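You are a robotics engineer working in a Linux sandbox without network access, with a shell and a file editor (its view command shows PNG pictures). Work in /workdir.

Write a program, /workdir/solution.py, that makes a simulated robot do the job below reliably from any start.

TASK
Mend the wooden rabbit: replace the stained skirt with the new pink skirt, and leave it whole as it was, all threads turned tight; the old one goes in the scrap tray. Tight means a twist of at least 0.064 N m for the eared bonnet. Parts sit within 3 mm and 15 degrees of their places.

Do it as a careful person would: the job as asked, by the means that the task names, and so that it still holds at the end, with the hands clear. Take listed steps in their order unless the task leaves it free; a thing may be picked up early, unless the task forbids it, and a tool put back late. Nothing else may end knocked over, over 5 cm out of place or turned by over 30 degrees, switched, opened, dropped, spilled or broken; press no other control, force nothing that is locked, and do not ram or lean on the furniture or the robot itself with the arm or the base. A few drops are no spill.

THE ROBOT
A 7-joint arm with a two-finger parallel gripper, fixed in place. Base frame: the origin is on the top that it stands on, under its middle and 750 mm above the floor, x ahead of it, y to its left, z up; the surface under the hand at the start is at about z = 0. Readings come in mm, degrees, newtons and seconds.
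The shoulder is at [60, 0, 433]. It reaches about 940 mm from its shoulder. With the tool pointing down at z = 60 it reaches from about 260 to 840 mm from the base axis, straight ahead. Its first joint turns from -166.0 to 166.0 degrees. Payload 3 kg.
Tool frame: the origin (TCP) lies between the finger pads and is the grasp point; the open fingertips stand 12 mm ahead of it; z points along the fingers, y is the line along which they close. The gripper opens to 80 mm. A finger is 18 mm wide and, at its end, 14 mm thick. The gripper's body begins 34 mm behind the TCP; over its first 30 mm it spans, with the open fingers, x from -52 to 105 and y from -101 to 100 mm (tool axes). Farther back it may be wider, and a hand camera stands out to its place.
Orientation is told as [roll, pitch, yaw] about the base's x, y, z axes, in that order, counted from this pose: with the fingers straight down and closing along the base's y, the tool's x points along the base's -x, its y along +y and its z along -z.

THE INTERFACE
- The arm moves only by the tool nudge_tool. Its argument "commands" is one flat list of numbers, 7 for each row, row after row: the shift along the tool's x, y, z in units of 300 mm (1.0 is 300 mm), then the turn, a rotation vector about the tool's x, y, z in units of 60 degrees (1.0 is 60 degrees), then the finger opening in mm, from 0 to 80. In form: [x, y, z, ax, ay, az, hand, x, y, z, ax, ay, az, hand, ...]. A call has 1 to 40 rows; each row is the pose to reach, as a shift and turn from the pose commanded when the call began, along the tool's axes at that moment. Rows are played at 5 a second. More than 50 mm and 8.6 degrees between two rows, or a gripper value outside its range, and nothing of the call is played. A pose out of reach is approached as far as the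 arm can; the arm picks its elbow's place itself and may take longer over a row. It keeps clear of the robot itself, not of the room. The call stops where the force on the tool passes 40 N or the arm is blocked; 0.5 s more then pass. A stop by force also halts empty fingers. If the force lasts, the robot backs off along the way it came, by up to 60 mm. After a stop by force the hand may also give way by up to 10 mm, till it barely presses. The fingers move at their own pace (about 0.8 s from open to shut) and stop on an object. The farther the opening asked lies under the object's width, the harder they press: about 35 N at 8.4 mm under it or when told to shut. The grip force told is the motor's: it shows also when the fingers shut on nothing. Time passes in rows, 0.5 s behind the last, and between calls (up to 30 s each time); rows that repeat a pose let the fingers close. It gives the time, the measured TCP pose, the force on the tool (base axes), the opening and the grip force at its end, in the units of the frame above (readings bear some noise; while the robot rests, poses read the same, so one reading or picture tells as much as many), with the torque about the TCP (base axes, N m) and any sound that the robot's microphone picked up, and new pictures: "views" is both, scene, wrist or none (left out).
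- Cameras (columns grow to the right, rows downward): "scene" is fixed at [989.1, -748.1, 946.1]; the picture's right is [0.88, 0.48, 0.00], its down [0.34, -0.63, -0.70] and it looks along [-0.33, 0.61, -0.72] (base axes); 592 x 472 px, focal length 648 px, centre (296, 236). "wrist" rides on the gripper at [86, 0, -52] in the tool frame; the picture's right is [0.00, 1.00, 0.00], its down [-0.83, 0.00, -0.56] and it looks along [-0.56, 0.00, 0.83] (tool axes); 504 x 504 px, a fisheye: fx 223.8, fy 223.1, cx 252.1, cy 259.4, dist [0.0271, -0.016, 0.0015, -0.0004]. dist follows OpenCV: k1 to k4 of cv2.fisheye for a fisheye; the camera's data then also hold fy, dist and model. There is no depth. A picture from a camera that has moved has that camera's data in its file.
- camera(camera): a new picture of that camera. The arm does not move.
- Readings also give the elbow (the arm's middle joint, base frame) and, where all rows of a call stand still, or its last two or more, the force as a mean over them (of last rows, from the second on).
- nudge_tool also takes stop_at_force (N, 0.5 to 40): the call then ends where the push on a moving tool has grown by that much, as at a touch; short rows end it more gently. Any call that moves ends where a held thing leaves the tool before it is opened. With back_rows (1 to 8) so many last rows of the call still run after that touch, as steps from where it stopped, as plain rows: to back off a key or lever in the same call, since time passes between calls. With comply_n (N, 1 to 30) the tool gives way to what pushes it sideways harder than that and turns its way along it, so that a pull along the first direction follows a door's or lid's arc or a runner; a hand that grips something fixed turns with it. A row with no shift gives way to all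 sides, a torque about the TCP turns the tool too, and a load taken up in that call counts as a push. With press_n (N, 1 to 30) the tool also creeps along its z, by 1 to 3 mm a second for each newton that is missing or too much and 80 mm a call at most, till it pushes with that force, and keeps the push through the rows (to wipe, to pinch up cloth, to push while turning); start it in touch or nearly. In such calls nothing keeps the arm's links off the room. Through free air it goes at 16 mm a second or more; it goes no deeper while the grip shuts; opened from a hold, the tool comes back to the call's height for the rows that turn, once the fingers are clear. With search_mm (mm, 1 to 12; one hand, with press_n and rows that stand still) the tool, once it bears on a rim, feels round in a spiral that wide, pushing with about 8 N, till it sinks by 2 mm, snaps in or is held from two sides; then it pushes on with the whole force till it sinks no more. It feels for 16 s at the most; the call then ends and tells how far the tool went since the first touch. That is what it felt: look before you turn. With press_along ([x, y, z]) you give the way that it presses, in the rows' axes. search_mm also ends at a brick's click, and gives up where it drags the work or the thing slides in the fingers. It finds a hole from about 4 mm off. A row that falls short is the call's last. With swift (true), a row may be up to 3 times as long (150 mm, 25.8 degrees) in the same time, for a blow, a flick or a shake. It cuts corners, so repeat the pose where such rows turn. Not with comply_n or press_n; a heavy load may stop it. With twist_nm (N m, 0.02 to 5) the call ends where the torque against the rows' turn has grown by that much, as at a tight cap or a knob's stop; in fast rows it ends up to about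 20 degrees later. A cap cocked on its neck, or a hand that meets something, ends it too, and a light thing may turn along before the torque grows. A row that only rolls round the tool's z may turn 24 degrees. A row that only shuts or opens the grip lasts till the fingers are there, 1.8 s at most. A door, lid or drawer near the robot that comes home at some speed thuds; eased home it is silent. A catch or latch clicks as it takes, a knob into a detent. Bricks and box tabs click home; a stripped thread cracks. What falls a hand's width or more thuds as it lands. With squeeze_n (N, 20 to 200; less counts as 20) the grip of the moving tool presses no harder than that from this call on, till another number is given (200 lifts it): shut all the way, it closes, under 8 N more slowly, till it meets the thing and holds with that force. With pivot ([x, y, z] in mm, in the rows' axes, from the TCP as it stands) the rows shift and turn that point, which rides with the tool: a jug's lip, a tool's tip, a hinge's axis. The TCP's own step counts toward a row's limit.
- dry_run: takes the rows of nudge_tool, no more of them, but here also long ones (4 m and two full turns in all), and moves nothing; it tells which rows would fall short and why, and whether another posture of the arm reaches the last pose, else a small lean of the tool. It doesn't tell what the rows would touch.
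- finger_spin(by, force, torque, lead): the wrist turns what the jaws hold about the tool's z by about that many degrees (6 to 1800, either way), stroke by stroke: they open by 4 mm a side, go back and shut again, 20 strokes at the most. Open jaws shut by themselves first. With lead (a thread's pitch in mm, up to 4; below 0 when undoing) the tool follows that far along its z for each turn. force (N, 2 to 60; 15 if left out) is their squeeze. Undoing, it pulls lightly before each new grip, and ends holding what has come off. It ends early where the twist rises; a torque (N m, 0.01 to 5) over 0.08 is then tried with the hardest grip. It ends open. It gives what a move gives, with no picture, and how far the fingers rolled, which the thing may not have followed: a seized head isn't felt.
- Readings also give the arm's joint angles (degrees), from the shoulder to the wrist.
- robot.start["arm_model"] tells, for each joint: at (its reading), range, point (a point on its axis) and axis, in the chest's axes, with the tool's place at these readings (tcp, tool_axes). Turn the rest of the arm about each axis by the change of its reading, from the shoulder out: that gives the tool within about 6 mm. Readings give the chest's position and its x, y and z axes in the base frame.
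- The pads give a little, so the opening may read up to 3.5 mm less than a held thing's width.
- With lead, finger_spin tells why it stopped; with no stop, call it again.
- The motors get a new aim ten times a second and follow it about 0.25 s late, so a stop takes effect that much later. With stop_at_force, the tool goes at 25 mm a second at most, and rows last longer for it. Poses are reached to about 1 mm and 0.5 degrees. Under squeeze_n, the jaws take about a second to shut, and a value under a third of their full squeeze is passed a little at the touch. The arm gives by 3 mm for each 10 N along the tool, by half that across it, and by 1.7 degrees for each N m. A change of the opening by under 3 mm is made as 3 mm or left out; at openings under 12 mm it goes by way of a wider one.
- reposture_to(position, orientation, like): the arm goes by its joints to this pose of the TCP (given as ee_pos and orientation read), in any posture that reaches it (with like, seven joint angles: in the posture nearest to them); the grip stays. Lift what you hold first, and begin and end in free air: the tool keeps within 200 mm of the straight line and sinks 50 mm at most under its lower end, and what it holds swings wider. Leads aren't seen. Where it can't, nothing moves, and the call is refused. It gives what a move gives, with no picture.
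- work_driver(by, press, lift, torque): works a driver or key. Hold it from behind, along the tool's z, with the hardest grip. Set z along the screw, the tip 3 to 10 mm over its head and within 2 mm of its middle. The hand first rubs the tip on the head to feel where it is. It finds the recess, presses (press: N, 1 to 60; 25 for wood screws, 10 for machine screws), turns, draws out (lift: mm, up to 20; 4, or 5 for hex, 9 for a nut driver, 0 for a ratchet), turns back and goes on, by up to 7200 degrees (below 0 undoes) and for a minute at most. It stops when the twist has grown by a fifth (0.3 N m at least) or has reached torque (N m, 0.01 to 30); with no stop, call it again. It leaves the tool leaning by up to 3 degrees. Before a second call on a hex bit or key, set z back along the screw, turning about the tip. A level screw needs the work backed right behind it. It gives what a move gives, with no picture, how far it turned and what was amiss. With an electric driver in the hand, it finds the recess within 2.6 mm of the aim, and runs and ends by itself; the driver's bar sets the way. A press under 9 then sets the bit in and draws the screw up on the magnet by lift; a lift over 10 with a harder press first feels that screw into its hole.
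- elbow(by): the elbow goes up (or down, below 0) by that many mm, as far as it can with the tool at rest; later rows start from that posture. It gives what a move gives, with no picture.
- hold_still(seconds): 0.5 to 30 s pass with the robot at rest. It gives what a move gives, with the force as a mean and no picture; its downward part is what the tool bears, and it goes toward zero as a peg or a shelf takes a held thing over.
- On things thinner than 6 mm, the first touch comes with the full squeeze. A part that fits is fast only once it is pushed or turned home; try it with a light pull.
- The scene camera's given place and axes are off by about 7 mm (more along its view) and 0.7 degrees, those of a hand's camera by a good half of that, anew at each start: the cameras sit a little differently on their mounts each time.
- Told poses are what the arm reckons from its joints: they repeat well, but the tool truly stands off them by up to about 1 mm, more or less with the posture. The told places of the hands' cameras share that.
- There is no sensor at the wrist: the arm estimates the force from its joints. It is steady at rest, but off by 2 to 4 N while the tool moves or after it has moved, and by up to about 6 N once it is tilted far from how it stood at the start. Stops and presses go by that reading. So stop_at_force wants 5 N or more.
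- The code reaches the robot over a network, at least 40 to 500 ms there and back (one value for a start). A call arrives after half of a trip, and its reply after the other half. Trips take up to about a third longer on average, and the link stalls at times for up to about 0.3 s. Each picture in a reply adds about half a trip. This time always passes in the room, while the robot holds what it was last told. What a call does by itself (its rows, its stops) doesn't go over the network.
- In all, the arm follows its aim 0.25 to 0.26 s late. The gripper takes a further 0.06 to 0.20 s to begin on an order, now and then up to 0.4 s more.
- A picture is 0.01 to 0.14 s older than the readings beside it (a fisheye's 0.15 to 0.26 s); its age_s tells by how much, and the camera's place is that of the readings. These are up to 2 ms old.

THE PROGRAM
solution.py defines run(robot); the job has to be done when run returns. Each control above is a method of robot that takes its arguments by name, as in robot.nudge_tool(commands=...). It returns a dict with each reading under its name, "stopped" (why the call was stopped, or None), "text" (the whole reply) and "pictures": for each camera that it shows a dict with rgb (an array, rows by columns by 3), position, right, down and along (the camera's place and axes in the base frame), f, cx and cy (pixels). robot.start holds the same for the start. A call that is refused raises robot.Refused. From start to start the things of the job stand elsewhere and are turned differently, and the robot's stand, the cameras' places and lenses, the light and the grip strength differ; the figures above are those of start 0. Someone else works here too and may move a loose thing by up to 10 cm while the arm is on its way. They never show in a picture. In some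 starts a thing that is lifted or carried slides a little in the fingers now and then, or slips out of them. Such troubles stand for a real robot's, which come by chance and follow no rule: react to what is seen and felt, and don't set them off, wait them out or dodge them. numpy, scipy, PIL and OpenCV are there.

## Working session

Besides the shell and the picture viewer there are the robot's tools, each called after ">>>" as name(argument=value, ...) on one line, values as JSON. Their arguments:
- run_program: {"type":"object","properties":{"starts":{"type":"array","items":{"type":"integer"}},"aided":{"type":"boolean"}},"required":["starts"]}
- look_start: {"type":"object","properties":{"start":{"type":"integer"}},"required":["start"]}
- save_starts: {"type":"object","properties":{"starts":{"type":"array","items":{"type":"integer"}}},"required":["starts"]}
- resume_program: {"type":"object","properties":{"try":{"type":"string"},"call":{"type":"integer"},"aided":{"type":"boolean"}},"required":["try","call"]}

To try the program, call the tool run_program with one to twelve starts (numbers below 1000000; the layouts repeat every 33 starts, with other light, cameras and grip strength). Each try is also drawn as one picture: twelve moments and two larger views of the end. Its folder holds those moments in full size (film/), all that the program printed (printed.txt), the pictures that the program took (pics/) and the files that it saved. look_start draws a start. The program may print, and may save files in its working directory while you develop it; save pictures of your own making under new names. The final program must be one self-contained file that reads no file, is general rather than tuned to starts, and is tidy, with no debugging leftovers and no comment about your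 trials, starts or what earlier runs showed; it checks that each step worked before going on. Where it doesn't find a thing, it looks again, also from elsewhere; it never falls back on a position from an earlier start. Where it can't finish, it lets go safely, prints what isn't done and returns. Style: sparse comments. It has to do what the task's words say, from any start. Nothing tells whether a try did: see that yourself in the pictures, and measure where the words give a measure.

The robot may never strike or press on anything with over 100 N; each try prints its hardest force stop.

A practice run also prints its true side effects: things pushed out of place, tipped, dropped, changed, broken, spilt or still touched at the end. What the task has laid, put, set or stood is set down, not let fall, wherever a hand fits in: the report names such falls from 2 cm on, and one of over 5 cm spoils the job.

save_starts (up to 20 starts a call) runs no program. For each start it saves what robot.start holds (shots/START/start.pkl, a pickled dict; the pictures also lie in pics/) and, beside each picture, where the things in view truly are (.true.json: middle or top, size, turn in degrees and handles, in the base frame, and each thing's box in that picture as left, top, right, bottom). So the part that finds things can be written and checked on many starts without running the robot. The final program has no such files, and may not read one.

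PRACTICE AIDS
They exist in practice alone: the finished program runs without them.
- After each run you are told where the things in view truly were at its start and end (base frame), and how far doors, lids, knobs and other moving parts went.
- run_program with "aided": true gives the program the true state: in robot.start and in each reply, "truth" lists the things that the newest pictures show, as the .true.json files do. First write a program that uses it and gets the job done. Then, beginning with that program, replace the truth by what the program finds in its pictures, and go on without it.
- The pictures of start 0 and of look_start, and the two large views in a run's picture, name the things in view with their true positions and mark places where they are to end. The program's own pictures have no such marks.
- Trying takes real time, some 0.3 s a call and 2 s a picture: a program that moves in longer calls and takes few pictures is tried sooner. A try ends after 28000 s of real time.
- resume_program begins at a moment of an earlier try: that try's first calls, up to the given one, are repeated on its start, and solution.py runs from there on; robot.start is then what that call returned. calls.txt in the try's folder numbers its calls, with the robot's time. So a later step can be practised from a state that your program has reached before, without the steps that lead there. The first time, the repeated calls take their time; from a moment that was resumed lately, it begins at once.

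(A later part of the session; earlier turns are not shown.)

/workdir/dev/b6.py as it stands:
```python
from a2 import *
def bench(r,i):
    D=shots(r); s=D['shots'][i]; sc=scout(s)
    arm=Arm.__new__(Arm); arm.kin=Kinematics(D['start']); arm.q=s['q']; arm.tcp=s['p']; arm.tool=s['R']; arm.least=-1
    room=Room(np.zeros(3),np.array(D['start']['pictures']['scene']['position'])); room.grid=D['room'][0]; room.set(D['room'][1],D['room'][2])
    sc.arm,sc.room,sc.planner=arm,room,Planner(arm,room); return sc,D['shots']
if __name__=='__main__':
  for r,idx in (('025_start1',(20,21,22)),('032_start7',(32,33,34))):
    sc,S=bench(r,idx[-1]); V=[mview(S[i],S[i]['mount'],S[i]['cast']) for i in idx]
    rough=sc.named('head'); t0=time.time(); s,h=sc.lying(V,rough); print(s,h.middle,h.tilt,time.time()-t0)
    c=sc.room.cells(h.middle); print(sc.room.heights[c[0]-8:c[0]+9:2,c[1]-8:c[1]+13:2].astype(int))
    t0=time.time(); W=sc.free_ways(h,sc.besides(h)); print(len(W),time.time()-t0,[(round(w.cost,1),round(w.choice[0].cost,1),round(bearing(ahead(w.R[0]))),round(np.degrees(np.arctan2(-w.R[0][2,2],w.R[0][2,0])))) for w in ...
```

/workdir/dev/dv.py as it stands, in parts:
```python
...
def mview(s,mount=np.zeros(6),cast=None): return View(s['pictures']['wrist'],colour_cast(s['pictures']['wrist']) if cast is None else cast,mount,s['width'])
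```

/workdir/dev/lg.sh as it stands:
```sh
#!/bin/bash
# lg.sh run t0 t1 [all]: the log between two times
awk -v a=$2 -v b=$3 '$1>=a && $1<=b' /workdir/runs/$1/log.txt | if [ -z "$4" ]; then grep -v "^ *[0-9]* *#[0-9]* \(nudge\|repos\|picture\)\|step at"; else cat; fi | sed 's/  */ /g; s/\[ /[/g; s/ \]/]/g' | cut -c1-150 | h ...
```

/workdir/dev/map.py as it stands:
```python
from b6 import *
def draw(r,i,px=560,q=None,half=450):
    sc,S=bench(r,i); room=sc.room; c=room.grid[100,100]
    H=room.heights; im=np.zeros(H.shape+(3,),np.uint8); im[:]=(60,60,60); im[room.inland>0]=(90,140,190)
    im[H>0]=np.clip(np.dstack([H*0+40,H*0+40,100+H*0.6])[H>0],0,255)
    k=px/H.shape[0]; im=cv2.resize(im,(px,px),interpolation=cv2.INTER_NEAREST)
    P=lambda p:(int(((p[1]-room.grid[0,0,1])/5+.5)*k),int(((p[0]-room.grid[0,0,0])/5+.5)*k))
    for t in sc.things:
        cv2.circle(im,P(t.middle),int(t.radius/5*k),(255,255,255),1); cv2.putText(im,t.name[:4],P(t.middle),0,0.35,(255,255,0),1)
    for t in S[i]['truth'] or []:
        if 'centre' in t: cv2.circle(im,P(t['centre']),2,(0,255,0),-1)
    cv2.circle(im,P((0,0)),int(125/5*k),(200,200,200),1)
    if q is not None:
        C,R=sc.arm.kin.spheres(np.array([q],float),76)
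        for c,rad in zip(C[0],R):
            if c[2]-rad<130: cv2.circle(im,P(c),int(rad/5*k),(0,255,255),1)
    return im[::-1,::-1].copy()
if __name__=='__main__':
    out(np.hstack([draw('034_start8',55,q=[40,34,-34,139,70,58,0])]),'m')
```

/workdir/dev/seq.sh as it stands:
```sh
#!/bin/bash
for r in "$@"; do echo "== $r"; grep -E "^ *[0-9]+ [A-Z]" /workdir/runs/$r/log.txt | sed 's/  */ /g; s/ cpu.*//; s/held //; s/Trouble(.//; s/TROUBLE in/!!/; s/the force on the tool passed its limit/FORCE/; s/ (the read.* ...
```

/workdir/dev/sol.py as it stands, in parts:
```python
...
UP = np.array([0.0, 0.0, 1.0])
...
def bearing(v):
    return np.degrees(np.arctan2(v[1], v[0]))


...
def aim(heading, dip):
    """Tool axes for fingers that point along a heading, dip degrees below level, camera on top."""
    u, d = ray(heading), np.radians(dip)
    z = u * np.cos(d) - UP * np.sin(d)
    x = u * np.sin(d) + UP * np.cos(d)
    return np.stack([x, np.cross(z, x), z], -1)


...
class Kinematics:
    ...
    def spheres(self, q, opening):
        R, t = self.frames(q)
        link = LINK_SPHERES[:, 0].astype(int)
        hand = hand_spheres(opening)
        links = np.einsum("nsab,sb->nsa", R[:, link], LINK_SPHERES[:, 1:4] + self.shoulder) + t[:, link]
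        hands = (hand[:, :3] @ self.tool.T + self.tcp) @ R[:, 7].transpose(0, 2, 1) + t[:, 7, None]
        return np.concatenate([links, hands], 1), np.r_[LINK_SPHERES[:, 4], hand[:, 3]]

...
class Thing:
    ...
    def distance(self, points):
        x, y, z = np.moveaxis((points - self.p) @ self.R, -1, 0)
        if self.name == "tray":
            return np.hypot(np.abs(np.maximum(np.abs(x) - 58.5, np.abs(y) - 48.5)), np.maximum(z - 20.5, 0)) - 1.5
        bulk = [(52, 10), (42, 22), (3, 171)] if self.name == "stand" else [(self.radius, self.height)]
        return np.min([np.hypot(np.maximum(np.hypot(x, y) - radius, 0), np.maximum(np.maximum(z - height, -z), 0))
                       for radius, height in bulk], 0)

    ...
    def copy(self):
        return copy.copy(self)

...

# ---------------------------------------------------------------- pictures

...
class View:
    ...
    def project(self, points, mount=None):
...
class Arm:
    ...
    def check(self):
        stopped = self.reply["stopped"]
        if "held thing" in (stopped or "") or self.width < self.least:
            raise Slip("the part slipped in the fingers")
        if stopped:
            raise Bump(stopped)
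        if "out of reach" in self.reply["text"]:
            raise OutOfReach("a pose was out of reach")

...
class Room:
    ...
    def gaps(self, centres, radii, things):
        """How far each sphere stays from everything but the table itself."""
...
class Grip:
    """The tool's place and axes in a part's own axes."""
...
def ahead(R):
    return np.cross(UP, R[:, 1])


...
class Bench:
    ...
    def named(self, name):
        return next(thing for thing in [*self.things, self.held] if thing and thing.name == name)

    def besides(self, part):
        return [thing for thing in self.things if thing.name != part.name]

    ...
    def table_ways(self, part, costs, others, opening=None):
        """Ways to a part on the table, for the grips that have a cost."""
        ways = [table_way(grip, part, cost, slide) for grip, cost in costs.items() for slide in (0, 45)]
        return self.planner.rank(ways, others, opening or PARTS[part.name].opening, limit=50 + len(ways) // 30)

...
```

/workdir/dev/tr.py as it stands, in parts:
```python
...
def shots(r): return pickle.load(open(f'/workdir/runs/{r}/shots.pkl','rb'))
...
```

```bash
cd /workdir; for s in 0 2 4 10 12 13 15 16 18 30; do N=2500 dev/seq.sh 035_start$s | sed 's/^ 0 SURVEY.*TAKE_OFF old;//; s/the part slipped in the fing//g; s/FETCH/F/g; s/PUT_ON/ON/g'; done
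```

```text
== 035_start0
 462 SCRAP old; 498 F pink; 524 DROP pink 100 15; 557 FIND pink; 593 F pink; 618 !! fetch Slip('; 627 FIND pink; 662 F pink; 694 PARK pink; 706 !! park Slip('e; 714 FIND pink; 746 F pink; 770 !! fetch Slip('; 781 FIND pink; 818 F pink; 845 PARK pink; 887 FIND pink; 918 F pink; 944 ON pink; 986 F bodice; 1008 ON bodice; 1059 F collar; 1082 ON collar; 1130 F head; 1153 ON head; 1220 INSPECT; 1239 F bonnet; 1268 DROP bonnet 25 15; 1309 FIND bonnet; 1342 F bonnet; 1374 PARK bonnet; 1411 FIND bonnet; 1448 F bonnet; 1473 ON bonnet; 1565 INSPECT; 1586 TIGHTEN; 1615 INSPECT; 1638 TAKE_OFF bonnet; 1750 PARK bonnet; 1789 INSPECT; 1806 TAKE_OFF head; 1833 PARK head; 1872 TAKE_OFF collar; 1902 PARK collar; 1930 TAKE_OFF bodice; 1958 ON bodice; 1990 F collar; 2012 ON collar; 2047 F head; 2073 ON head; 2124 INSPECT; 2142 F bonnet; 2168 ON bonnet; 2270 INSPECT; 2293 TIGHTEN; 2330 INSPECT; 2350 TIME CAP; 2350 END;

== 035_start2
 429 SCRAP old; 467 F pink; 492 ON pink; 541 F bodice; 567 DROP bodice 105 15; 595 FIND bodice; 631 F bodice; 674 PARK bodice; 711 !! park the bodice is not where it was'); 718 FIND bodice; 751 F bodice; 791 ON bodice; 832 F collar; 855 DROP collar 115 40; 884 FIND collar; 920 F collar; 948 ON collar; 988 F head; 1011 ON head; 1068 INSPECT; 1089 F bonnet; 1117 ON bonnet; 1217 INSPECT; 1241 TIGHTEN; 1272 INSPECT; 1296 END;

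== 035_start4
 436 DROP old 95 15; 478 FIND old; 514 F old; 537 PARK old; 577 FIND old; 606 F old; 635 SCRAP old; 678 F pink; 707 ON pink; 755 F bodice; 776 ON bodice; 817 F collar; 840 ON collar; 874 F head; 902 DROP head 25 15; 935 FIND head; 965 F head; 989 ON head; 1037 INSPECT; 1055 F bonnet; 1083 ON bonnet; 1206 INSPECT; 1226 TIGHTEN; 1255 INSPECT; 1277 END;

== 035_start10
 429 SCRAP old; 461 F pink; 474 !! fetch OutOfReach('a pose was out of reac; 478 F pink; 503 !! fetch Slip('; 514 FIND pink; 554 F pink; 588 !! fetch Slip('; 598 FIND pink; 637 F pink; 671 !! fetch Slip('; 681 FIND pink; 736 F pink; 749 !! fetch OutOfReach('a pose was out of reac; 753 F pink; 782 !! fetch Slip('; 792 FIND pink; 831 F pink; 861 !! fetch Slip('; 871 FIND pink; 919 F pink; 950 !! fetch Slip('; 950 GIVE_UP pink; 960 END;

== 035_start12
 468 SCRAP old; 510 F pink; 525 !! fetch something is in the hand's way"); 533 F pink; 557 !! fetch something is in the hand's way"); 569 F pink; 592 !! fetch something is in the hand's way"); 603 F pink; 624 !! fetch something is in the hand's way"); 635 F pink; 656 !! fetch something is in the hand's way"); 668 F pink; 694 DROP pink 90 50; 742 FIND pink; 778 F pink; 806 PARK pink; 866 FIND pink; 902 F pink; 934 ON pink; 981 F bodice; 1007 ON bodice; 1055 F collar; 1082 DROP collar 115 15; 1115 FIND collar; 1153 F collar; 1183 ON collar; 1233 F head; 1260 ON head; 1346 INSPECT; 1371 TAKE_OFF head; 1405 ON head; 1447 INSPECT; 1472 TAKE_OFF head; 1504 PARK head; 1541 TAKE_OFF collar; 1575 PARK collar; 1611 TAKE_OFF bodice; 1642 ON bodice; 1686 F collar; 1712 ON collar; 1762 F head; 1791 ON head; 1842 INSPECT; 1863 TAKE_OFF head; 1888 !! take_off Slip('the part slipped in the ; 1894 FIND head; 1910 TAKE_OFF head; 1941 PARK head; 1980 TAKE_OFF collar; 2012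 PARK collar; 2048 TAKE_OFF bodice; 2085 ON bodice; 2132 F collar; 2166 ON collar; 2213 F head; 2243 ON head; 2298 INSPECT; 2323 TIME CAP; 2323 END;

== 035_start13
 408 SCRAP old; 449 F pink; 473 ON pink; 517 F bodice; 540 ON bodice; 578 F collar; 602 ON collar; 646 F head; 669 DROP head 35 30; 704 FIND head; 743 F head; 770 PARK head; 807 F head; 831 ON head; 872 INSPECT; 889 F bonnet; 916 DROP bonnet 25 30; 949 FIND bonnet; 988 F bonnet; 1017 !! fetch Slip('the part slipped in the fin; 1026 FIND bonnet; 1061 F bonnet; 1088 PARK bonnet; 1130 F bonnet; 1151 ON bonnet; 1258 INSPECT; 1273 TIGHTEN; 1306 INSPECT; 1323 END;

== 035_start15
 668 SCRAP old; 706 F pink; 733 !! fetch Slip('; 744 FIND pink; 783 F pink; 783 !! fetch the arm finds no clear way'); 798 F pink; 798 !! fetch the arm finds no clear way'); 804 F pink; 804 !! fetch the arm finds no clear way'); 809 F pink; 809 !! fetch the arm finds no clear way'); 809 GIVE_UP; 815 END;

== 035_start16
 407 DROP old 115 40; 437 FIND old; 471 !! find the old is not in sight'); 476 FIND old; 511 !! find the old is not in sight'); 516 FIND old; 552 !! find the old is not in sight'); 556 FIND old; 591 !! find the old is not in sight'); 596 FIND old; 631 !! find the old is not in sight'); 636 FIND old; 674 !! find the old is not in sight'); 674 GIVE_UP; 679 END;

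== 035_start18
 443 SCRAP old; 475 F pink; 500 DROP pink 115 30; 542 FIND pink; 582 F pink; 608 PARK pink; 664 FIND pink; 698 F pink; 722 PARK pink; 783 FIND pink; 862 !! find the pink is not in sight'); 872 FIND pink; 964 !! find the pink is not in sight'); 974 FIND pink; 1013 F pink; 1050 ON pink; 1107 F bodice; 1129 ON bodice; 1170 F collar; 1192 ON collar; 1230 F head; 1258 DROP head 25 40; 1317 FIND head; 1355 F head; 1380 ON head; 1438 INSPECT; 1456 F bonnet; 1486 ON bonnet; 1666 !! thread the bonnet would not go onto the; 1666 !! put_on the bonnet would not go onto the; 1669 PARK bonnet; 1698 F bonnet; 1718 ON bonnet; 1851 INSPECT; 1874 TIGHTEN; 1902 INSPECT; 1924 END;

== 035_start30
 555 SCRAP old; 594 F pink; 626 PARK pink; 657 F pink; 681 !! fetch something is in the hand's way"); 692 F pink; 714 !! fetch something is in the hand's way"); 725 F pink; 743 !! fetch something is in the hand's way"); 755 F pink; 780 ON pink; 835 F bodice; 861 DROP bodice 80 60; 892 FIND bodice; 939 F bodice; 985 ON bodice; 1053 F collar; 1080 ON collar; 1126 F head; 1158 PARK head; 1202 F head; 1228 ON head; 1293 INSPECT; 1317 F bonnet; 1345 DROP bonnet 30 60; 1382 FIND bonnet; 1423 F bonnet; 1457 PARK bonnet; 1487 F bonnet; 1513 ON bonnet; 1515 PARK bonnet; 1547 F bonnet; 1571 ON bonnet; 1710 INSPECT; 1737 TIGHTEN; 1785 INSPECT; 1810 END;
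```

```bash
cd /workdir; N=32 dev/lg.sh 035_start10 461 504 all | grep -v "step at\|picture" | cut -c1-140; N=100 dev/lg.sh 035_start10 505 960 all | grep -B3 "TROUBLE\|went way . of [0-9]\{1,2\} " | grep "went way . of [0-9]\{1,2\} \| w [345]" | cut -c1-140; echo; N=20 dev/lg.sh 034_start10 440 520 | cut -c1-140
```

```text
 461 locate 1.36 0s stained skirt at [533 2 4] err [0.7 -0.5 0.] f -74 df -0 tilt 0/0
 461 FETCH pink skirt cpu 44
 466 #232 repos 0 [428.2, 103.9, 125.9] F [-2.4, -0.6, -0.4] Tz 0.13 w 62.7 [14 20 -6 150 -80 7 -9] 
 469 #233 repos 0 [175.3, 68.9, 150.4] F [0.0, -1.0, -1.4] Tz 0.23 w 62.7 [30 22 -25 162 -142 -22 -25] 
 469 went way 0 of 47 cost 6.5 heading -8 dip 110 dq [0 0 -1 0 1 0 -1]
 470 #234 nudge 1 [174.6, 68.7, 149.9] F [0.4, 0.4, -1.2] Tz 0.23 w 75.8 [30 22 -25 162 -142 -22 -25] 
 471 locate 1.49 0s pink skirt at [173 69 0] err [0.7 0.4 0.] f -194 df -159 tilt 0/0
 472 #237 nudge 1 [174.5, 68.8, 149.9] F [0.3, 0.8, -1.4] Tz 0.21 w 75.8 [31 22 -25 162 -142 -22 -24] 
 474 #238 nudge 9 f7 [174.2, 68.6, 137.1] F [-0.7, -0.6, 1.4] Tz 0.3 w 75.8 [26 24 -22 162 -139 -20 -28] out of reach, approached as far as 
 474 TROUBLE in fetch OutOfReach('a pose was out of reach')
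 474 RECOVER cpu 47
 476 #240 nudge 1 [174.1, 68.5, 137.1] F [-0.8, -0.6, 1.4] Tz 0.3 w 75.8 [26 24 -22 162 -139 -20 -28] 
 478 #241 nudge 16 f9 [174.4, 68.5, 149.5] F [0.0, 0.1, -0.5] Tz 0.25 w 75.8 [30 22 -25 162 -142 -22 -24] out of reach, approached as far as
 478 FETCH pink skirt cpu 47
 483 #242 repos 0 [422.3, 38.8, 168.9] F [1.2, -1.8, 0.3] Tz -0.08 w 75.8 [13 8 -5 157 -72 25 -6] 
 486 #243 repos 0 [337.1, 31.1, 268.0] F [0.2, 0.7, -0.4] Tz 0.32 w 75.8 [-6 -6 17 151 -4 72 13] 
 487 #244 repos 0 [177.5, 69.9, 149.4] F [0.6, -0.2, -1.9] Tz 0.31 w 75.8 [-3 16 19 163 5 58 6] 
 487 went way 11 of 50 cost 7.7 heading -173 dip 33 dq [0 0 0 0 0 0 0]
 488 #245 nudge 1 [178.0, 69.8, 149.5] F [0.5, -0.2, -1.6] Tz 0.3 w 75.8 [-3 16 19 163 5 58 6] 
 490 locate 1.54 0s pink skirt at [172 69 0] err [0.3 -0.4 0.] f -194 df -159 tilt 0/0
 491 #248 nudge 1 [178.0, 69.8, 149.5] F [0.5, -0.2, -1.6] Tz 0.31 w 75.8 [-3 16 19 163 5 58 6] 
 493 #249 nudge 9 f7 [177.7, 69.6, 108.2] F [-1.2, -0.9, -1.9] Tz 0.43 w 75.8 [-2 26 16 160 1 51 8] 
 495 locate 1.51 0s pink skirt at [172 69 0] err [0.2 -0.2 -0.] f -194 df -160 tilt 0/0
 496 #252 nudge 1 [177.7, 69.6, 108.3] F [-1.2, -0.9, -1.9] Tz 0.42 w 75.8 [-2 26 16 160 1 51 8] 
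 499 #253 nudge 11 f7 [177.8, 69.4, 55.4] F [-1.6, -0.2, -1.6] Tz 0.51 w 75.8 [1 38 12 155 -2 44 10] 
 572 went way 4 of 63 cost 6.2 heading -176 dip 33 dq [0 0 0 0 0 0 0]
 586 #315 nudge 1 [177.8, 61.9, 53.4] F [-0.6, 0.0, 3.6] Tz 0.51 w 37.9 [-2 39 12 155 -2 44 10] 

 447 SCRAP held stained skirt cpu 40
 448 check_grip 1.40 0s stained skirt at [371 -66 195] err [0.6 -0.2 -1.5] f -125 df -2 tilt 1/0
 467 went way 0 of 169 cost 3.7 heading -105 dip 45 dq [-1 0 1 0 0 1 0]
 468 locate 1.66 0s tray at [525.2 -11.2 0.] f0
 474 locate 1.65 0s tray at [525. -11.2 0.] f-0
 487 locate 1.47 0s stained skirt at [528 -6 4] err [-0.2 -0.6 0.] f 17 df -2 tilt 0/0
 487 FETCH pink skirt cpu 41
 492 went way 0 of 1 cost 4.3 heading -177 dip 33 dq [1 0 -1 0 0 0 0]
 494 locate 1.53 0s pink skirt at [172 69 0] err [0.2 0.1 0.] f -194 df -163 tilt 0/0
 500 locate 1.45 0s pink skirt at [172 69 0] err [0.1 0.2 0.] f -194 df -163 tilt 0/0
 513 PUT_ON held pink skirt cpu 41
 514 check_grip 1.36 2s pink skirt at [170 69 127] err [-0.2 -0. -1.1] f -194 df -162 tilt 1/0
```

```bash
cd /workdir; cat > dev/pic.py <<'E'
from map import *
def pic(r,i,px=504): return cv2.resize(shots(r)['shots'][i]['pictures']['wrist']['rgb'][...,::-1],(px,px))
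if __name__=='__main__':
    ims=[]
    for a in sys.argv[1:]:
        r,i=a.split(':')[:2]; r=r.replace('s','_start'); S=shots(r)['shots']
        ims.append(draw(r,int(i),px=504,q=S[int(i)]['q']) if a.endswith(':m') else pic(r,int(i)))
    while len(ims)>3 and len(ims)%3: ims.append(0*ims[0])
    out(np.vstack([np.hstack(ims[i:i+3]) for i in range(0,len(ims),3)]),'m')
E
grep picture runs/035_start10/log.txt | awk '$1>=461 && $1<=504'; grep picture runs/035_start15/log.txt | awk '$1>=706 && $1<=734'
```

```text
  461     #231 picture 38
  471     #236 picture 39
  490     #247 picture 40
  495     #251 picture 41
  706     #351 picture 50
  718     #356 picture 51
  724     #360 picture 52
```

```bash
cd /workdir/dev; python pic.py 035s10:41:m 035s10:41 035s15:52:m 035s15:52 035s15:50; cd ..;  N=32 dev/lg.sh 035_start10 499 504 all | cut -c1-150; N=32 dev/lg.sh 035_start15 706 735 all | tail -12 | cut -c1-150
```

```text
 499 #253 nudge 11 f7 [177.8, 69.4, 55.4] F [-1.6, -0.2, -1.6] Tz 0.51 w 75.8 [1 38 12 155 -2 44 10] 
 500 #254 nudge 2 f5 [177.5, 69.3, 52.7] F [-2.4, 0.0, -1.4] Tz 0.47 w 75.8 [1 39 12 155 -2 44 10] 
 502 #255 nudge 1 [177.8, 69.1, 54.4] F [-2.0, -0.6, 7.5] Tz 0.43 w 37.6 [1 39 12 155 -2 44 10] 
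 503 #256 nudge 6 f7 [177.5, 69.6, 65.9] F [-0.9, 1.5, -1.7] Tz 0.61 w 0.0 [0 36 13 156 -1 45 10] stopped in row 4: the held thing left the tool; the 
 503 TROUBLE in fetch Slip('the part slipped in the fingers')
 503 step at call 256
 503 RECOVER held pink skirt cpu 50
 720 #357 nudge 1 [147.1, 226.2, 150.0] F [1.7, -1.9, 3.0] Tz 0.06 w 75.7 [-25 42 73 161 -54 55 -147] 
 722 #358 nudge 9 f7 [147.2, 226.5, 108.6] F [1.1, 0.7, 2.7] Tz 0.05 w 75.7 [-15 45 60 158 -62 52 -143] 
 724 #360 picture 52
 724 locate 1.40 0s pink skirt at [145 223 0] err [-0.7 -1.8 0.] f -112 df 111 tilt 0/0
 726 #361 nudge 1 [146.9, 225.6, 108.8] F [0.2, 0.5, 4.1] Tz 0.09 w 75.7 [-15 45 60 158 -62 51 -143] 
 729 #362 nudge 11 f7 [147.4, 224.9, 56.8] F [1.3, -0.7, 3.7] Tz -0.17 w 75.7 [-6 52 48 153 -71 48 -138] 
 730 #363 nudge 2 f5 [147.0, 224.8, 53.9] F [0.1, -1.0, 4.7] Tz -0.1 w 75.7 [-6 52 47 152 -72 48 -138] 
 732 #364 nudge 1 [147.1, 225.3, 54.8] F [1.7, -1.9, 6.2] Tz 0.0 w 37.8 [-5 52 47 152 -71 49 -138] 
 733 #365 nudge 6 f7 [146.5, 224.5, 66.7] F [1.6, -1.0, 2.3] Tz -0.17 w 0.0 [-7 50 50 154 -69 49 -139] stopped in row 4: the held thing left the tool;
 733 TROUBLE in fetch Slip('the part slipped in the fingers')
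 733 step at call 365
 733 RECOVER held pink skirt cpu 72
```

View /workdir/view/m.png

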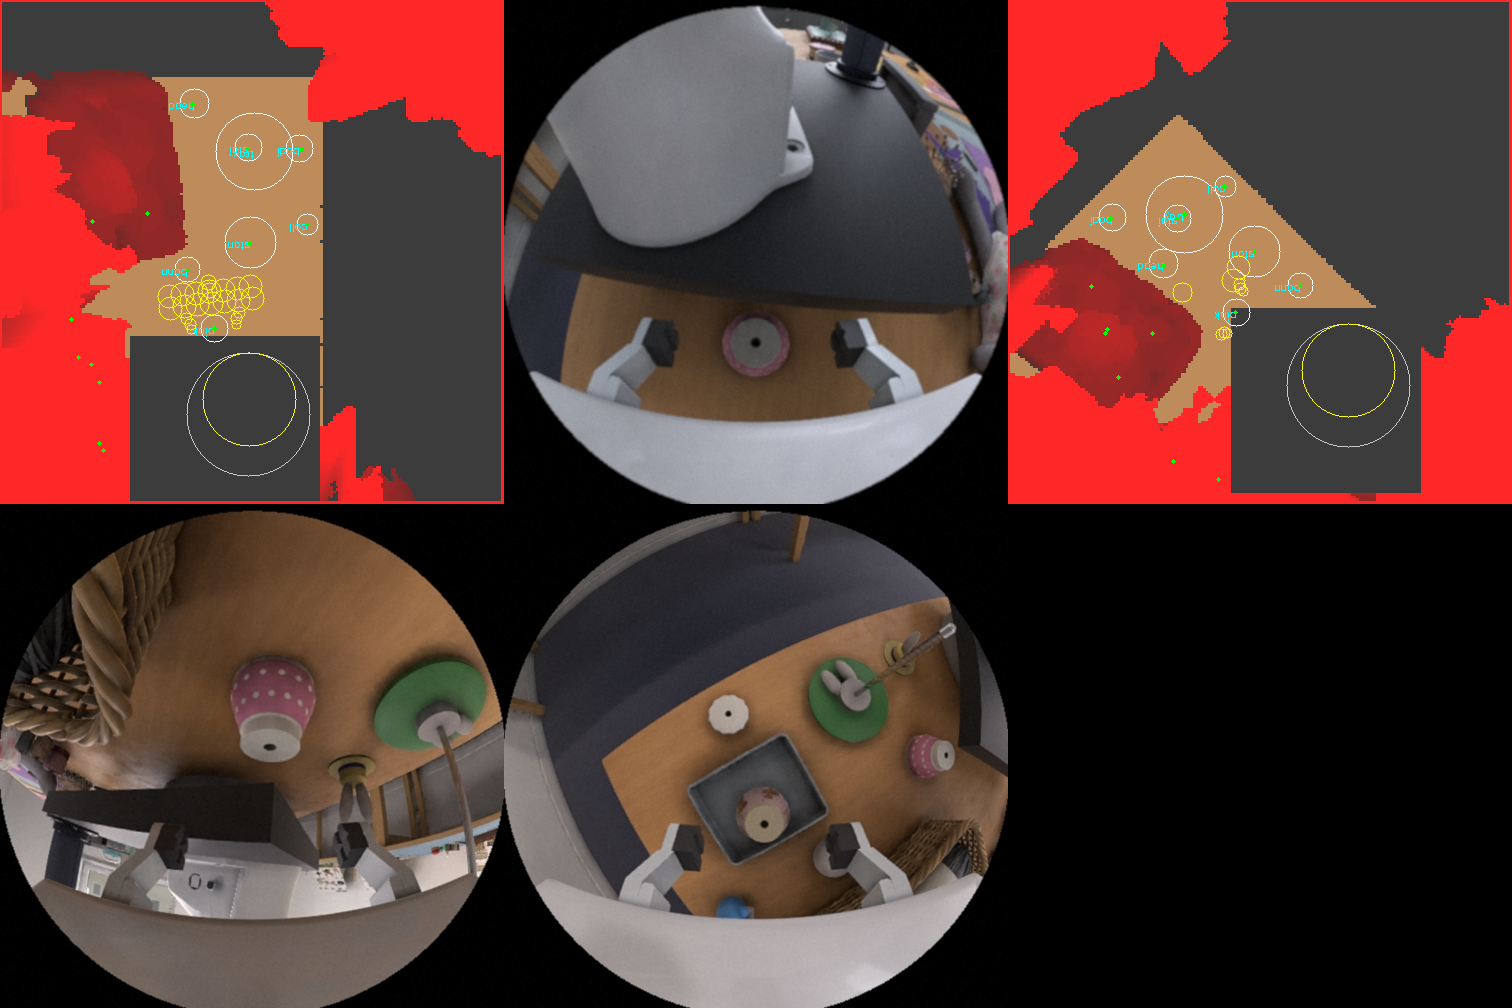

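```bash
cd /workdir/dev; cat > /tmp/t.py <<'E'
import sys; sys.path.insert(0,'/workdir/dev')
from map import *
ims=[]
for r,i in (('035_start10',40),('035_start15',51),('035_start15',52)):
    s=shots(r)['shots'][i]; v=mview(s,s['mount'],s['cast']); im=s['pictures']['wrist']['rgb'][...,::-1].copy()
    im=np.uint8(255*(im/255.)**0.6)
    for z,col in ((69,(0,255,0)),(101,(0,255,255))):
        P=[(141,y,z) for y in range(-131,222,4)]+[(x,221,z) for x in range(-200,141,4)]+[(x,-131,z) for x in range(-200,141,4)]
        for u in v.project(np.array(P,float)): cv2.circle(im,tuple(u.astype(int).tolist()),0,col,1)
    ims.append(im)
out(np.hstack(ims),'m')
for r,i in (('035_start10',38),('035_start15',50)):
    sc,S=bench(r,i); pink=sc.named('pink skirt'); print(r,pink.p)
    for others,nm in (([sc.stand,sc.named('tray')],'bare'),(sc.besides(pink),'all')):
      for dip in (33,45,55,65,78,90,100,110):
        G={Grip(21*UP-back*aim(h,dip)[:,2],aim(h,dip)):0 for h in range(0,360,5) for back in (0,)}
        W=sc.table_ways(pink,G,others,76)
        if W: print('  ',nm,dip,len(W),[(round(w.cost,1),round(bearing(ahead(w.R[0]))),w.choice[2]) for w in W[:3]])
E
python /tmp/t.py | sed 's/np.float64//g'
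```

```text
035_start10 [172.89  68.59   0.  ]
   bare 33 6 [((5.6), -178, 0), ((5.6), -178, 0), ((8.0), 177, 0)]
   bare 45 10 [((7.7), -173, 45), ((7.7), -173, 45), ((8.4), -178, 45)]
035_start15 [144.92 225.08   0.  ]
```

View /workdir/view/m.png

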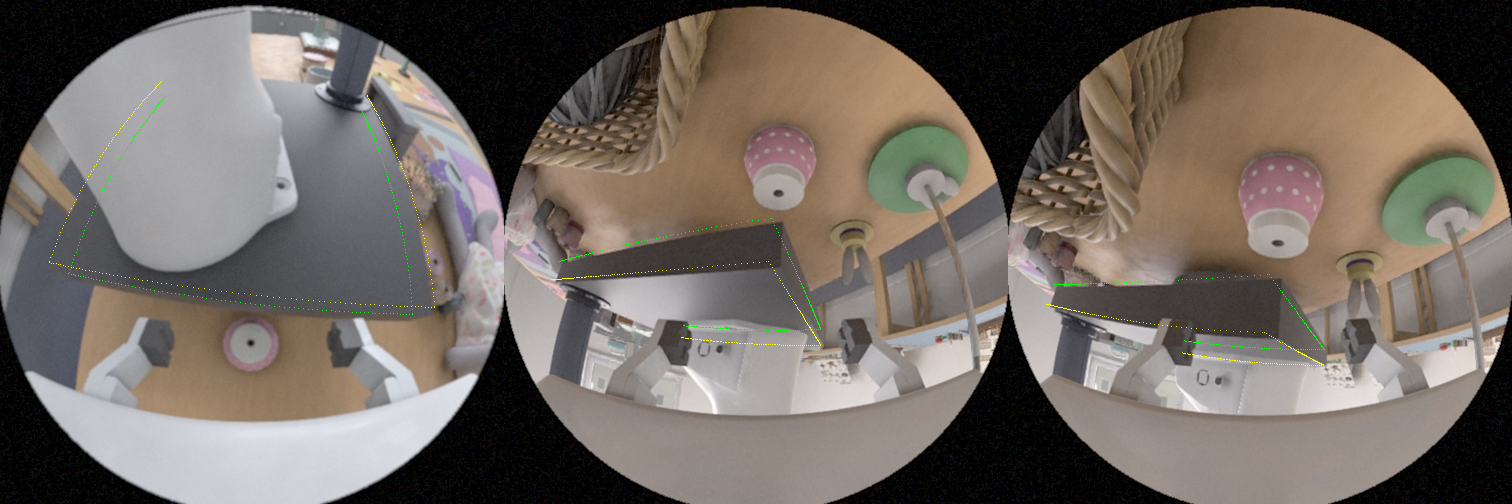

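```bash
cd /workdir; N=200 dev/lg.sh 035_start12 510 694 all | grep "went\|FSTOP\|TROUBLE\|picture" | cut -c1-125 | head -42; echo;  N=200 dev/lg.sh 035_start30 657 780 all | grep "went\|FSTOP\|TROUBLE\|picture" | cut -c1-125 | head -24
```

```text
 510 #229 picture 38
 515 went way 0 of 1 cost 5.9 heading 136 dip 33 dq [1 0 -1 0 1 1 -1]
 518 #234 picture 39
 522 #236 nudge 16 f7 [596.6, -5.4, 118.7] F [-1.2, 2.3, -0.6] Tz 0.13 w 75.7 [-15 56 5 84 23 91 23] stopped in row 9: FSTOP
 524 #237 nudge 9 f7 [596.3, -4.7, 115.7] F [-2.1, 2.3, 2.6] Tz 0.15 w 75.7 [-15 56 5 84 23 90 23] stopped in row 3: FSTOP
 525 #238 nudge 8 f7 [596.5, -4.5, 114.3] F [-3.2, 2.2, 2.2] Tz 0.03 w 75.7 [-15 56 5 85 23 90 22] stopped in row 2: FSTOP
 525 TROUBLE in fetch Trouble("something is in the hand's way")
 535 went way 0 of 1 cost 5.7 heading 136 dip 33 dq [1 0 -1 0 1 1 0]
 538 #245 picture 40
 542 #247 nudge 15 f7 [596.1, -4.6, 119.0] F [-1.8, 1.6, 0.7] Tz -0.02 w 75.7 [-15 56 5 84 24 90 23] stopped in row 8: FSTOP
 544 #248 nudge 9 f7 [596.9, -3.3, 109.2] F [-2.9, 3.0, 3.0] Tz 0.18 w 75.7 [-15 57 5 84 23 89 22] stopped in row 4: FSTOP
 547 #251 picture 41
 551 #253 nudge 11 f7 [594.9, -3.7, 65.2] F [-3.6, 1.9, 2.0] Tz 0.1 w 75.7 [-15 63 5 80 23 89 22] stopped in row 4: FSTOP
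 552 #254 nudge 9 f7 [595.1, -3.9, 55.7] F [-4.8, 3.7, 1.9] Tz 0.07 w 75.7 [-14 65 5 78 23 89 22] stopped in row 4: FSTOP
 554 #255 nudge 7 f7 [595.7, -4.0, 46.1] F [-4.1, 2.7, 1.1] Tz 0.0 w 75.7 [-14 66 5 77 23 88 22] stopped in row 4: FSTOP
 556 #256 nudge 5 f7 [596.0, -3.9, 33.0] F [-2.8, 2.3, 1.6] Tz 0.19 w 75.7 [-14 68 5 75 23 88 22] stopped in row 5: FSTOP
 557 #257 nudge 2 f7 [596.8, -4.2, 30.7] F [-4.2, 3.2, 2.8] Tz 0.18 w 75.7 [-14 68 5 75 23 88 22] stopped in row 2: FSTOP
 557 TROUBLE in fetch Trouble("something is in the hand's way")
 570 went way 0 of 1 cost 5.8 heading 136 dip 33 dq [1 0 -1 -1 1 1 0]
 573 #264 picture 42
 578 #266 nudge 15 f7 [596.6, -2.3, 105.1] F [-2.7, 2.8, 1.6] Tz 0.07 w 75.7 [-14 57 5 84 23 89 22] stopped in row 11: FSTOP
 579 #267 nudge 6 f7 [596.6, -3.3, 103.3] F [-2.0, 4.8, 2.0] Tz 0.3 w 75.7 [-15 58 5 84 23 89 22] stopped in row 3: FSTOP
 582 #270 picture 43
 586 #272 nudge 11 f7 [595.9, -3.3, 72.8] F [-1.0, 6.1, -0.1] Tz 0.49 w 75.7 [-15 62 5 80 23 89 22] stopped in row 3: FSTOP
 587 #273 nudge 10 f7 [596.5, -4.0, 62.7] F [-2.3, 4.1, 2.0] Tz 0.29 w 75.7 [-14 64 5 79 23 88 22] stopped in row 4: FSTOP
 589 #274 nudge 8 f7 [595.8, -3.5, 59.3] F [-3.1, 4.6, 2.2] Tz 0.25 w 75.7 [-15 64 5 79 23 88 22] stopped in row 3: FSTOP
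 590 #275 nudge 8 f7 [595.5, -3.9, 50.5] F [-4.3, 5.2, 1.0] Tz 0.28 w 75.7 [-14 65 5 78 23 87 21] stopped in row 4: FSTOP
 592 #276 nudge 6 f7 [596.6, -3.3, 47.0] F [-5.1, 4.2, 0.3] Tz 0.07 w 75.7 [-14 66 5 78 23 87 21] stopped in row 3: FSTOP
 592 TROUBLE in fetch Trouble("something is in the hand's way")
 604 went way 0 of 1 cost 5.7 heading 136 dip 33 dq [1 0 -1 -1 1 1 -1]
 607 #283 picture 44
 614 #287 picture 45
 617 #289 nudge 11 f7 [596.0, -3.6, 67.7] F [-4.1, 3.3, 1.9] Tz 0.18 w 75.7 [-14 62 5 81 23 87 21] stopped in row 4: FSTOP
 620 #290 nudge 9 f7 [596.3, -3.9, 41.9] F [-4.7, 3.9, 1.4] Tz 0.19 w 75.7 [-14 66 5 79 23 86 21] stopped in row 7: FSTOP
 621 #291 nudge 4 f7 [596.5, -4.4, 37.2] F [-3.4, 3.8, 1.5] Tz 0.27 w 75.7 [-14 66 5 78 23 86 21] stopped in row 3: FSTOP
 622 #292 nudge 3 f7 [596.5, -3.7, 34.1] F [-2.9, 4.0, 2.4] Tz 0.32 w 75.7 [-14 67 5 77 23 86 21] stopped in row 3: FSTOP
 624 #293 nudge 3 f7 [595.8, -4.1, 29.8] F [-5.1, 4.0, 2.9] Tz 0.23 w 75.7 [-14 68 5 77 23 86 21] stopped in row 3: FSTOP
 624 TROUBLE in fetch Trouble("something is in the hand's way")
 637 went way 0 of 1 cost 5.7 heading 136 dip 33 dq [1 0 -2 0 1 0 -1]
 639 #300 picture 46
 646 #304 picture 47
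 649 #306 nudge 11 f7 [596.5, -3.4, 73.1] F [-4.1, 2.0, 1.3] Tz 0.03 w 75.7 [-14 62 5 81 23 88 22] stopped in row 2: FSTOP

 657 #305 picture 48
 664 went way 0 of 10 cost 4.8 heading -179 dip 33 dq [-3 -1 3 0 -1 -1 1]
 667 #310 picture 49
 674 #314 picture 50
 678 #316 nudge 11 f7 [221.3, 55.7, 41.7] F [2.2, 1.1, -1.3] Tz 0.13 w 76.3 [43 45 -21 146 37 57 -21] stopped in row 9: FSTOP
 680 #317 nudge 4 f7 [221.0, 55.3, 39.4] F [-0.2, 1.0, -1.8] Tz 0.19 w 76.3 [43 45 -21 146 37 57 -21] stopped in row 3: FSTOP
 681 #318 nudge 4 f7 [220.8, 55.8, 39.0] F [-1.1, 0.6, -1.6] Tz 0.08 w 76.3 [43 45 -21 146 37 57 -21] stopped in row 2: FSTOP
 681 TROUBLE in fetch Trouble("something is in the hand's way")
 695 went way 5 of 12 cost 4.4 heading -179 dip 33 dq [1 0 -1 0 0 0 0]
 698 #325 picture 51
 705 #329 picture 52
 709 #331 nudge 11 f7 [221.7, 55.3, 40.1] F [0.1, 1.0, -3.0] Tz 0.16 w 76.3 [-4 42 10 148 -2 48 8] stopped in row 10: FSTOP
 711 #332 nudge 4 f7 [221.8, 55.3, 37.9] F [0.1, 1.0, -2.4] Tz 0.12 w 76.3 [-4 42 10 148 -2 48 8] stopped in row 3: FSTOP
 712 #333 nudge 3 f7 [221.2, 56.2, 29.3] F [-2.5, -0.5, -0.6] Tz -0.01 w 76.3 [-4 44 10 147 -2 46 8] stopped in row 3: FSTOP
 714 #334 nudge 2 f7 [221.6, 55.4, 28.7] F [-1.4, 1.2, -2.2] Tz 0.09 w 76.3 [-4 44 10 147 -2 46 8] stopped in row 2: FSTOP
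 714 TROUBLE in fetch Trouble("something is in the hand's way")
 727 went way 4 of 12 cost 4.1 heading -179 dip 33 dq [0 0 0 0 0 0 0]
 730 #341 picture 53
 737 #345 picture 54
 742 #347 nudge 11 f7 [221.5, 55.3, 29.7] F [-0.6, 0.3, -3.2] Tz 0.13 w 76.3 [15 43 -2 147 15 48 -4] stopped in row 11: FSTOP
 743 #348 nudge 2 f7 [221.8, 55.4, 28.9] F [-1.3, 0.7, -1.7] Tz 0.07 w 76.3 [15 43 -2 147 15 47 -5] stopped in row 2: FSTOP
 743 TROUBLE in fetch Trouble("something is in the hand's way")
 757 went way 6 of 12 cost 7.5 heading 151 dip 33 dq [0 0 0 0 0 0 0]
 760 #355 picture 55
```

```bash
cd /workdir/dev; cat > /tmp/t.py <<'E'
import sys; sys.path.insert(0,'/workdir/dev')
from map import *
ims=[]
for i,q in ((50,[43,45,-21,146,37,57,-21]),(52,[-4,44,10,147,-2,46,8])):
    ims.append(draw('035_start30',i,px=700,q=q)[150:600,100:600])
    sc,S=bench('035_start30',i); C,R=sc.arm.kin.spheres(np.array([q],float),76)
    for th in [None]+sc.things:
        g=sc.room.gaps(C[0],R,[]) if th is None else th.distance(C[0])-R
        k=g[4:].argmin()+4
        if g[k]<40: print(th and th.name,k,C[0][k],R[k],round(g[k]))
ims.append(cv2.resize(S[52]['pictures']['wrist']['rgb'][...,::-1],(450,450)))
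out(np.hstack(ims),'m')
for r in ('035_start30','035_start0'):
  last={}
  for i,s in enumerate(shots(r)['shots']):
    for t in s['truth'] or []:
        if t['name'] in('wicker basket',):
            k=(t['yaw'],tuple(t['centre']))
            if last.get(t['name'])!=k: print(r,i,s['n'],t['name'][:8],k)
            last[t['name']]=k
E
python /tmp/t.py | sed 's/np.float64//g' | head -30
```

```text
None 34 [287.88 139.85  85.68] 24.0 11
stand 22 [291.24 -24.11  84.56] 24.0 27
head 33 [264.43 139.47  70.37] 24.0 32
bodice 20 [331.54  58.55 112.58] 47.0 33
pink skirt 27 [266.11  57.49  69.81] 24.0 2
None 34 [288.74 137.59  73.44] 24.0 11
stand 21 [267.55 -26.53  56.26] 24.0 14
head 33 [265.36 137.44  58.04] 24.0 28
bodice 20 [331.71  55.87 100.2 ] 47.0 22
pink skirt 27 [266.46  55.46  57.15] 24.0 -5
035_start30 5 17 wicker b (-172.0, (470.0, 260.0, 43.0))
035_start30 52 329 wicker b (-172.0, (471.0, 260.0, 43.0))
035_start30 56 359 wicker b (-172.0, (472.0, 260.0, 43.0))
035_start0 0 1 wicker b (-82.0, (390.0, 70.0, 43.0))
035_start0 78 439 wicker b (-81.0, (384.0, 78.0, 43.0))
```

View /workdir/view/m.png

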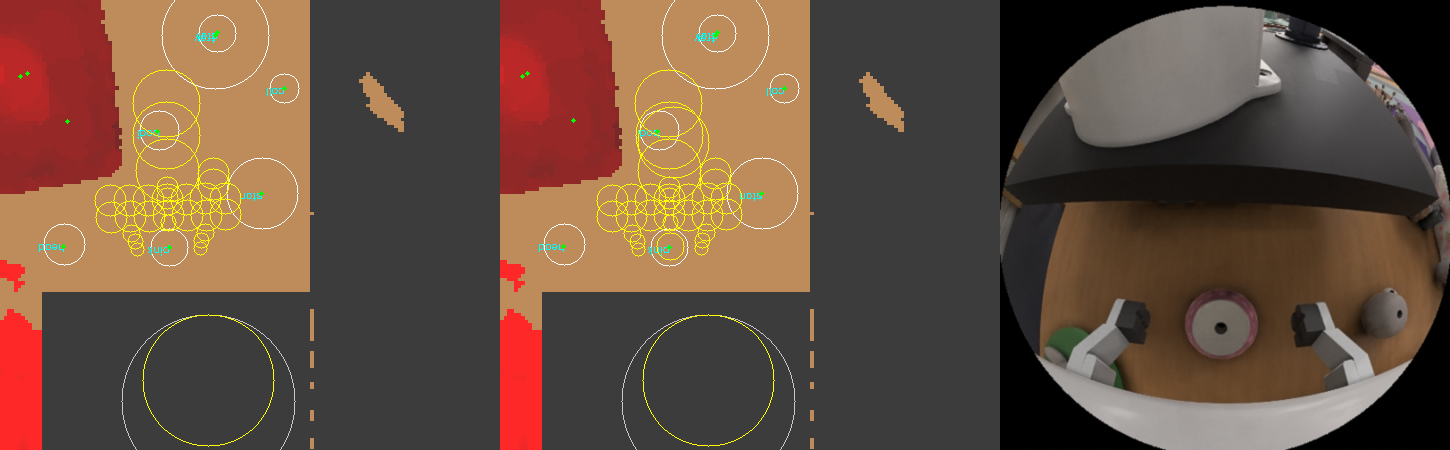

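```bash
cd /workdir; grep -B12 -A1 "#439 " runs/035_start0/log.txt | cut -c1-140; N=300 dev/lg.sh 035_start0 590 945 all | grep "lying\|TROUBLE\|check_grip\|went way . of\|PARK\|FETCH\|nudge 1 .* w [2345]" | cut -c1-130 | head -50
```

```text
  828     #428 nudge 1  [512.6, -103.4, 149.9] F [-0.9, -2.1, 0.3] Tz -0.29 w 75.8 [-72  45  50 124 -14  55  50] 
  832     #429 nudge 14 f7 [513.2, -103.4, 80.1] F [-1.3, -1.6, 1.2] Tz -0.2 w 75.8 [-66  53  43 120 -18  50  50] 
  833     #431 picture 77
  833   locate 1.09 0s pink skirt at [500 -88  32] err [ 0.4 -0.1 -0.2] f -53 df -130 tilt 109/107
  834     #432 nudge 1  [513.1, -103.6, 80.1] F [-1.9, -2.0, 1.3] Tz -0.19 w 75.8 [-66  53  43 120 -18  49  50] 
  837     #433 nudge 11 f7 [512.9, -103.8, 27.9] F [-0.6, -2.4, 1.3] Tz -0.2 w 75.8 [-62  60  38 116 -21  46  50] 
  838     #434 nudge 2 f5 [512.9, -103.9, 25.7] F [-0.6, -2.8, 1.5] Tz -0.21 w 75.8 [-62  60  38 116 -21  46  50] 
  840     #435 nudge 1  [512.7, -103.8, 25.7] F [-0.5, -2.7, 1.6] Tz -0.2 w 54.4 [-62  60  38 116 -21  46  50] 
  843     #436 nudge 11 f7 [512.9, -103.0, 79.9] F [-0.9, -3.9, 0.7] Tz -0.48 w 54.4 [-66  53  43 120 -18  49  51] 
  845     #437 nudge 7  [512.5, -102.6, 150.0] F [0.0, -2.1, 0.3] Tz -0.28 w 54.4 [-72  45  50 124 -14  55  50] 
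  845   step at call 437
  845 PARK held pink skirt cpu 70
  846     #439 picture 78
  846   check_grip 0.83 2s pink skirt at [502 -85 155] err [ 0.4 -0.4  0. ] f -53 df -127 tilt 106/105
 593 lying 1.38 2s pink skirt at [618 -213 31] err [0.9 0.7 -0.3] f 7 df 95 tilt 108/107
 593 FETCH pink skirt cpu 46
 599 went way 0 of 259 cost 1.5 heading -74 dip 117 dq [0 0 0 0 0 0 0]
 615 #309 nudge 1 [624.1, -233.6, 25.0] F [-1.3, -2.6, 1.2] Tz 0.07 w 54.7 [-41 61 16 88 5 52 -140] 
 618 TROUBLE in fetch Slip('the part slipped in the fingers')
 662 lying 1.35 2s pink skirt at [587 -174 32] err [0.2 0.4 -0.2] f -18 df 109 tilt 108/107
 662 FETCH pink skirt cpu 52
 674 went way 0 of 278 cost 1.3 heading -51 dip 117 dq [-1 0 2 0 -1 -1 1]
 688 #349 nudge 1 [600.9, -189.5, 25.5] F [-0.3, -2.4, 1.1] Tz 0.0 w 54.7 [-14 58 -9 92 24 58 -168] 
 694 PARK held pink skirt cpu 53
 695 check_grip 1.23 3s pink skirt at [589 -176 158] err [2.3 -2.3 1.7] f -19 df 110 tilt 109/107
 706 TROUBLE in park Slip('the part slipped in the fingers')
 746 lying 1.17 2s pink skirt at [498 -107 32] err [0.3 0.2 -0.] f -53 df 158 tilt 108/107
 746 FETCH pink skirt cpu 62
 753 went way 0 of 102 cost 4.0 heading -32 dip 117 dq [-1 0 1 0 0 0 0]
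 768 #394 nudge 1 [515.5, -118.5, 25.5] F [-0.2, -1.7, 0.6] Tz -0.1 w 54.7 [-42 51 23 115 -19 46 -154] 
 770 TROUBLE in fetch Slip('the part slipped in the fingers')
 818 lying 1.09 3s pink skirt at [500 -88 32] err [0.4 0. -0.2] f -53 df -129 tilt 109/107
 818 FETCH pink skirt cpu 69
 825 went way 0 of 96 cost 8.7 heading 119 dip 55 dq [1 -1 0 0 1 0 -1]
 840 #435 nudge 1 [512.7, -103.8, 25.7] F [-0.5, -2.7, 1.6] Tz -0.2 w 54.4 [-62 60 38 116 -21 46 50] 
 845 PARK held pink skirt cpu 70
 846 check_grip 0.83 2s pink skirt at [502 -85 155] err [0.4 -0.4 0.] f -53 df -127 tilt 106/105
 866 went way 0 of 9 cost 2.8 heading 165 dip 119 dq [2 -1 -3 0 2 -2 -1]
 867 check_grip 0.00 2s pink skirt at [668 -184 134] err [0.8 0.5 1.1] f -3 df -39 tilt 43/42
 870 #450 nudge 1 [681.5, -185.1, 149.7] F [0.9, -0.9, 0.2] Tz 0.05 w 54.4 [-46 46 24 105 -117 6 96] 
 918 lying 1.57 2s pink skirt at [661 -188 0] err [0. 0.4 0.] f 0 df 5 tilt 0/0
 918 FETCH pink skirt cpu 81
 924 went way 0 of 63 cost 0.8 heading 65 dip 33 dq [0 0 0 0 0 0 0]
 939 #491 nudge 1 [661.7, -187.4, 21.3] F [-0.6, -2.1, 2.2] Tz 0.04 w 54.7 [-36 65 7 87 63 59 34] 
```

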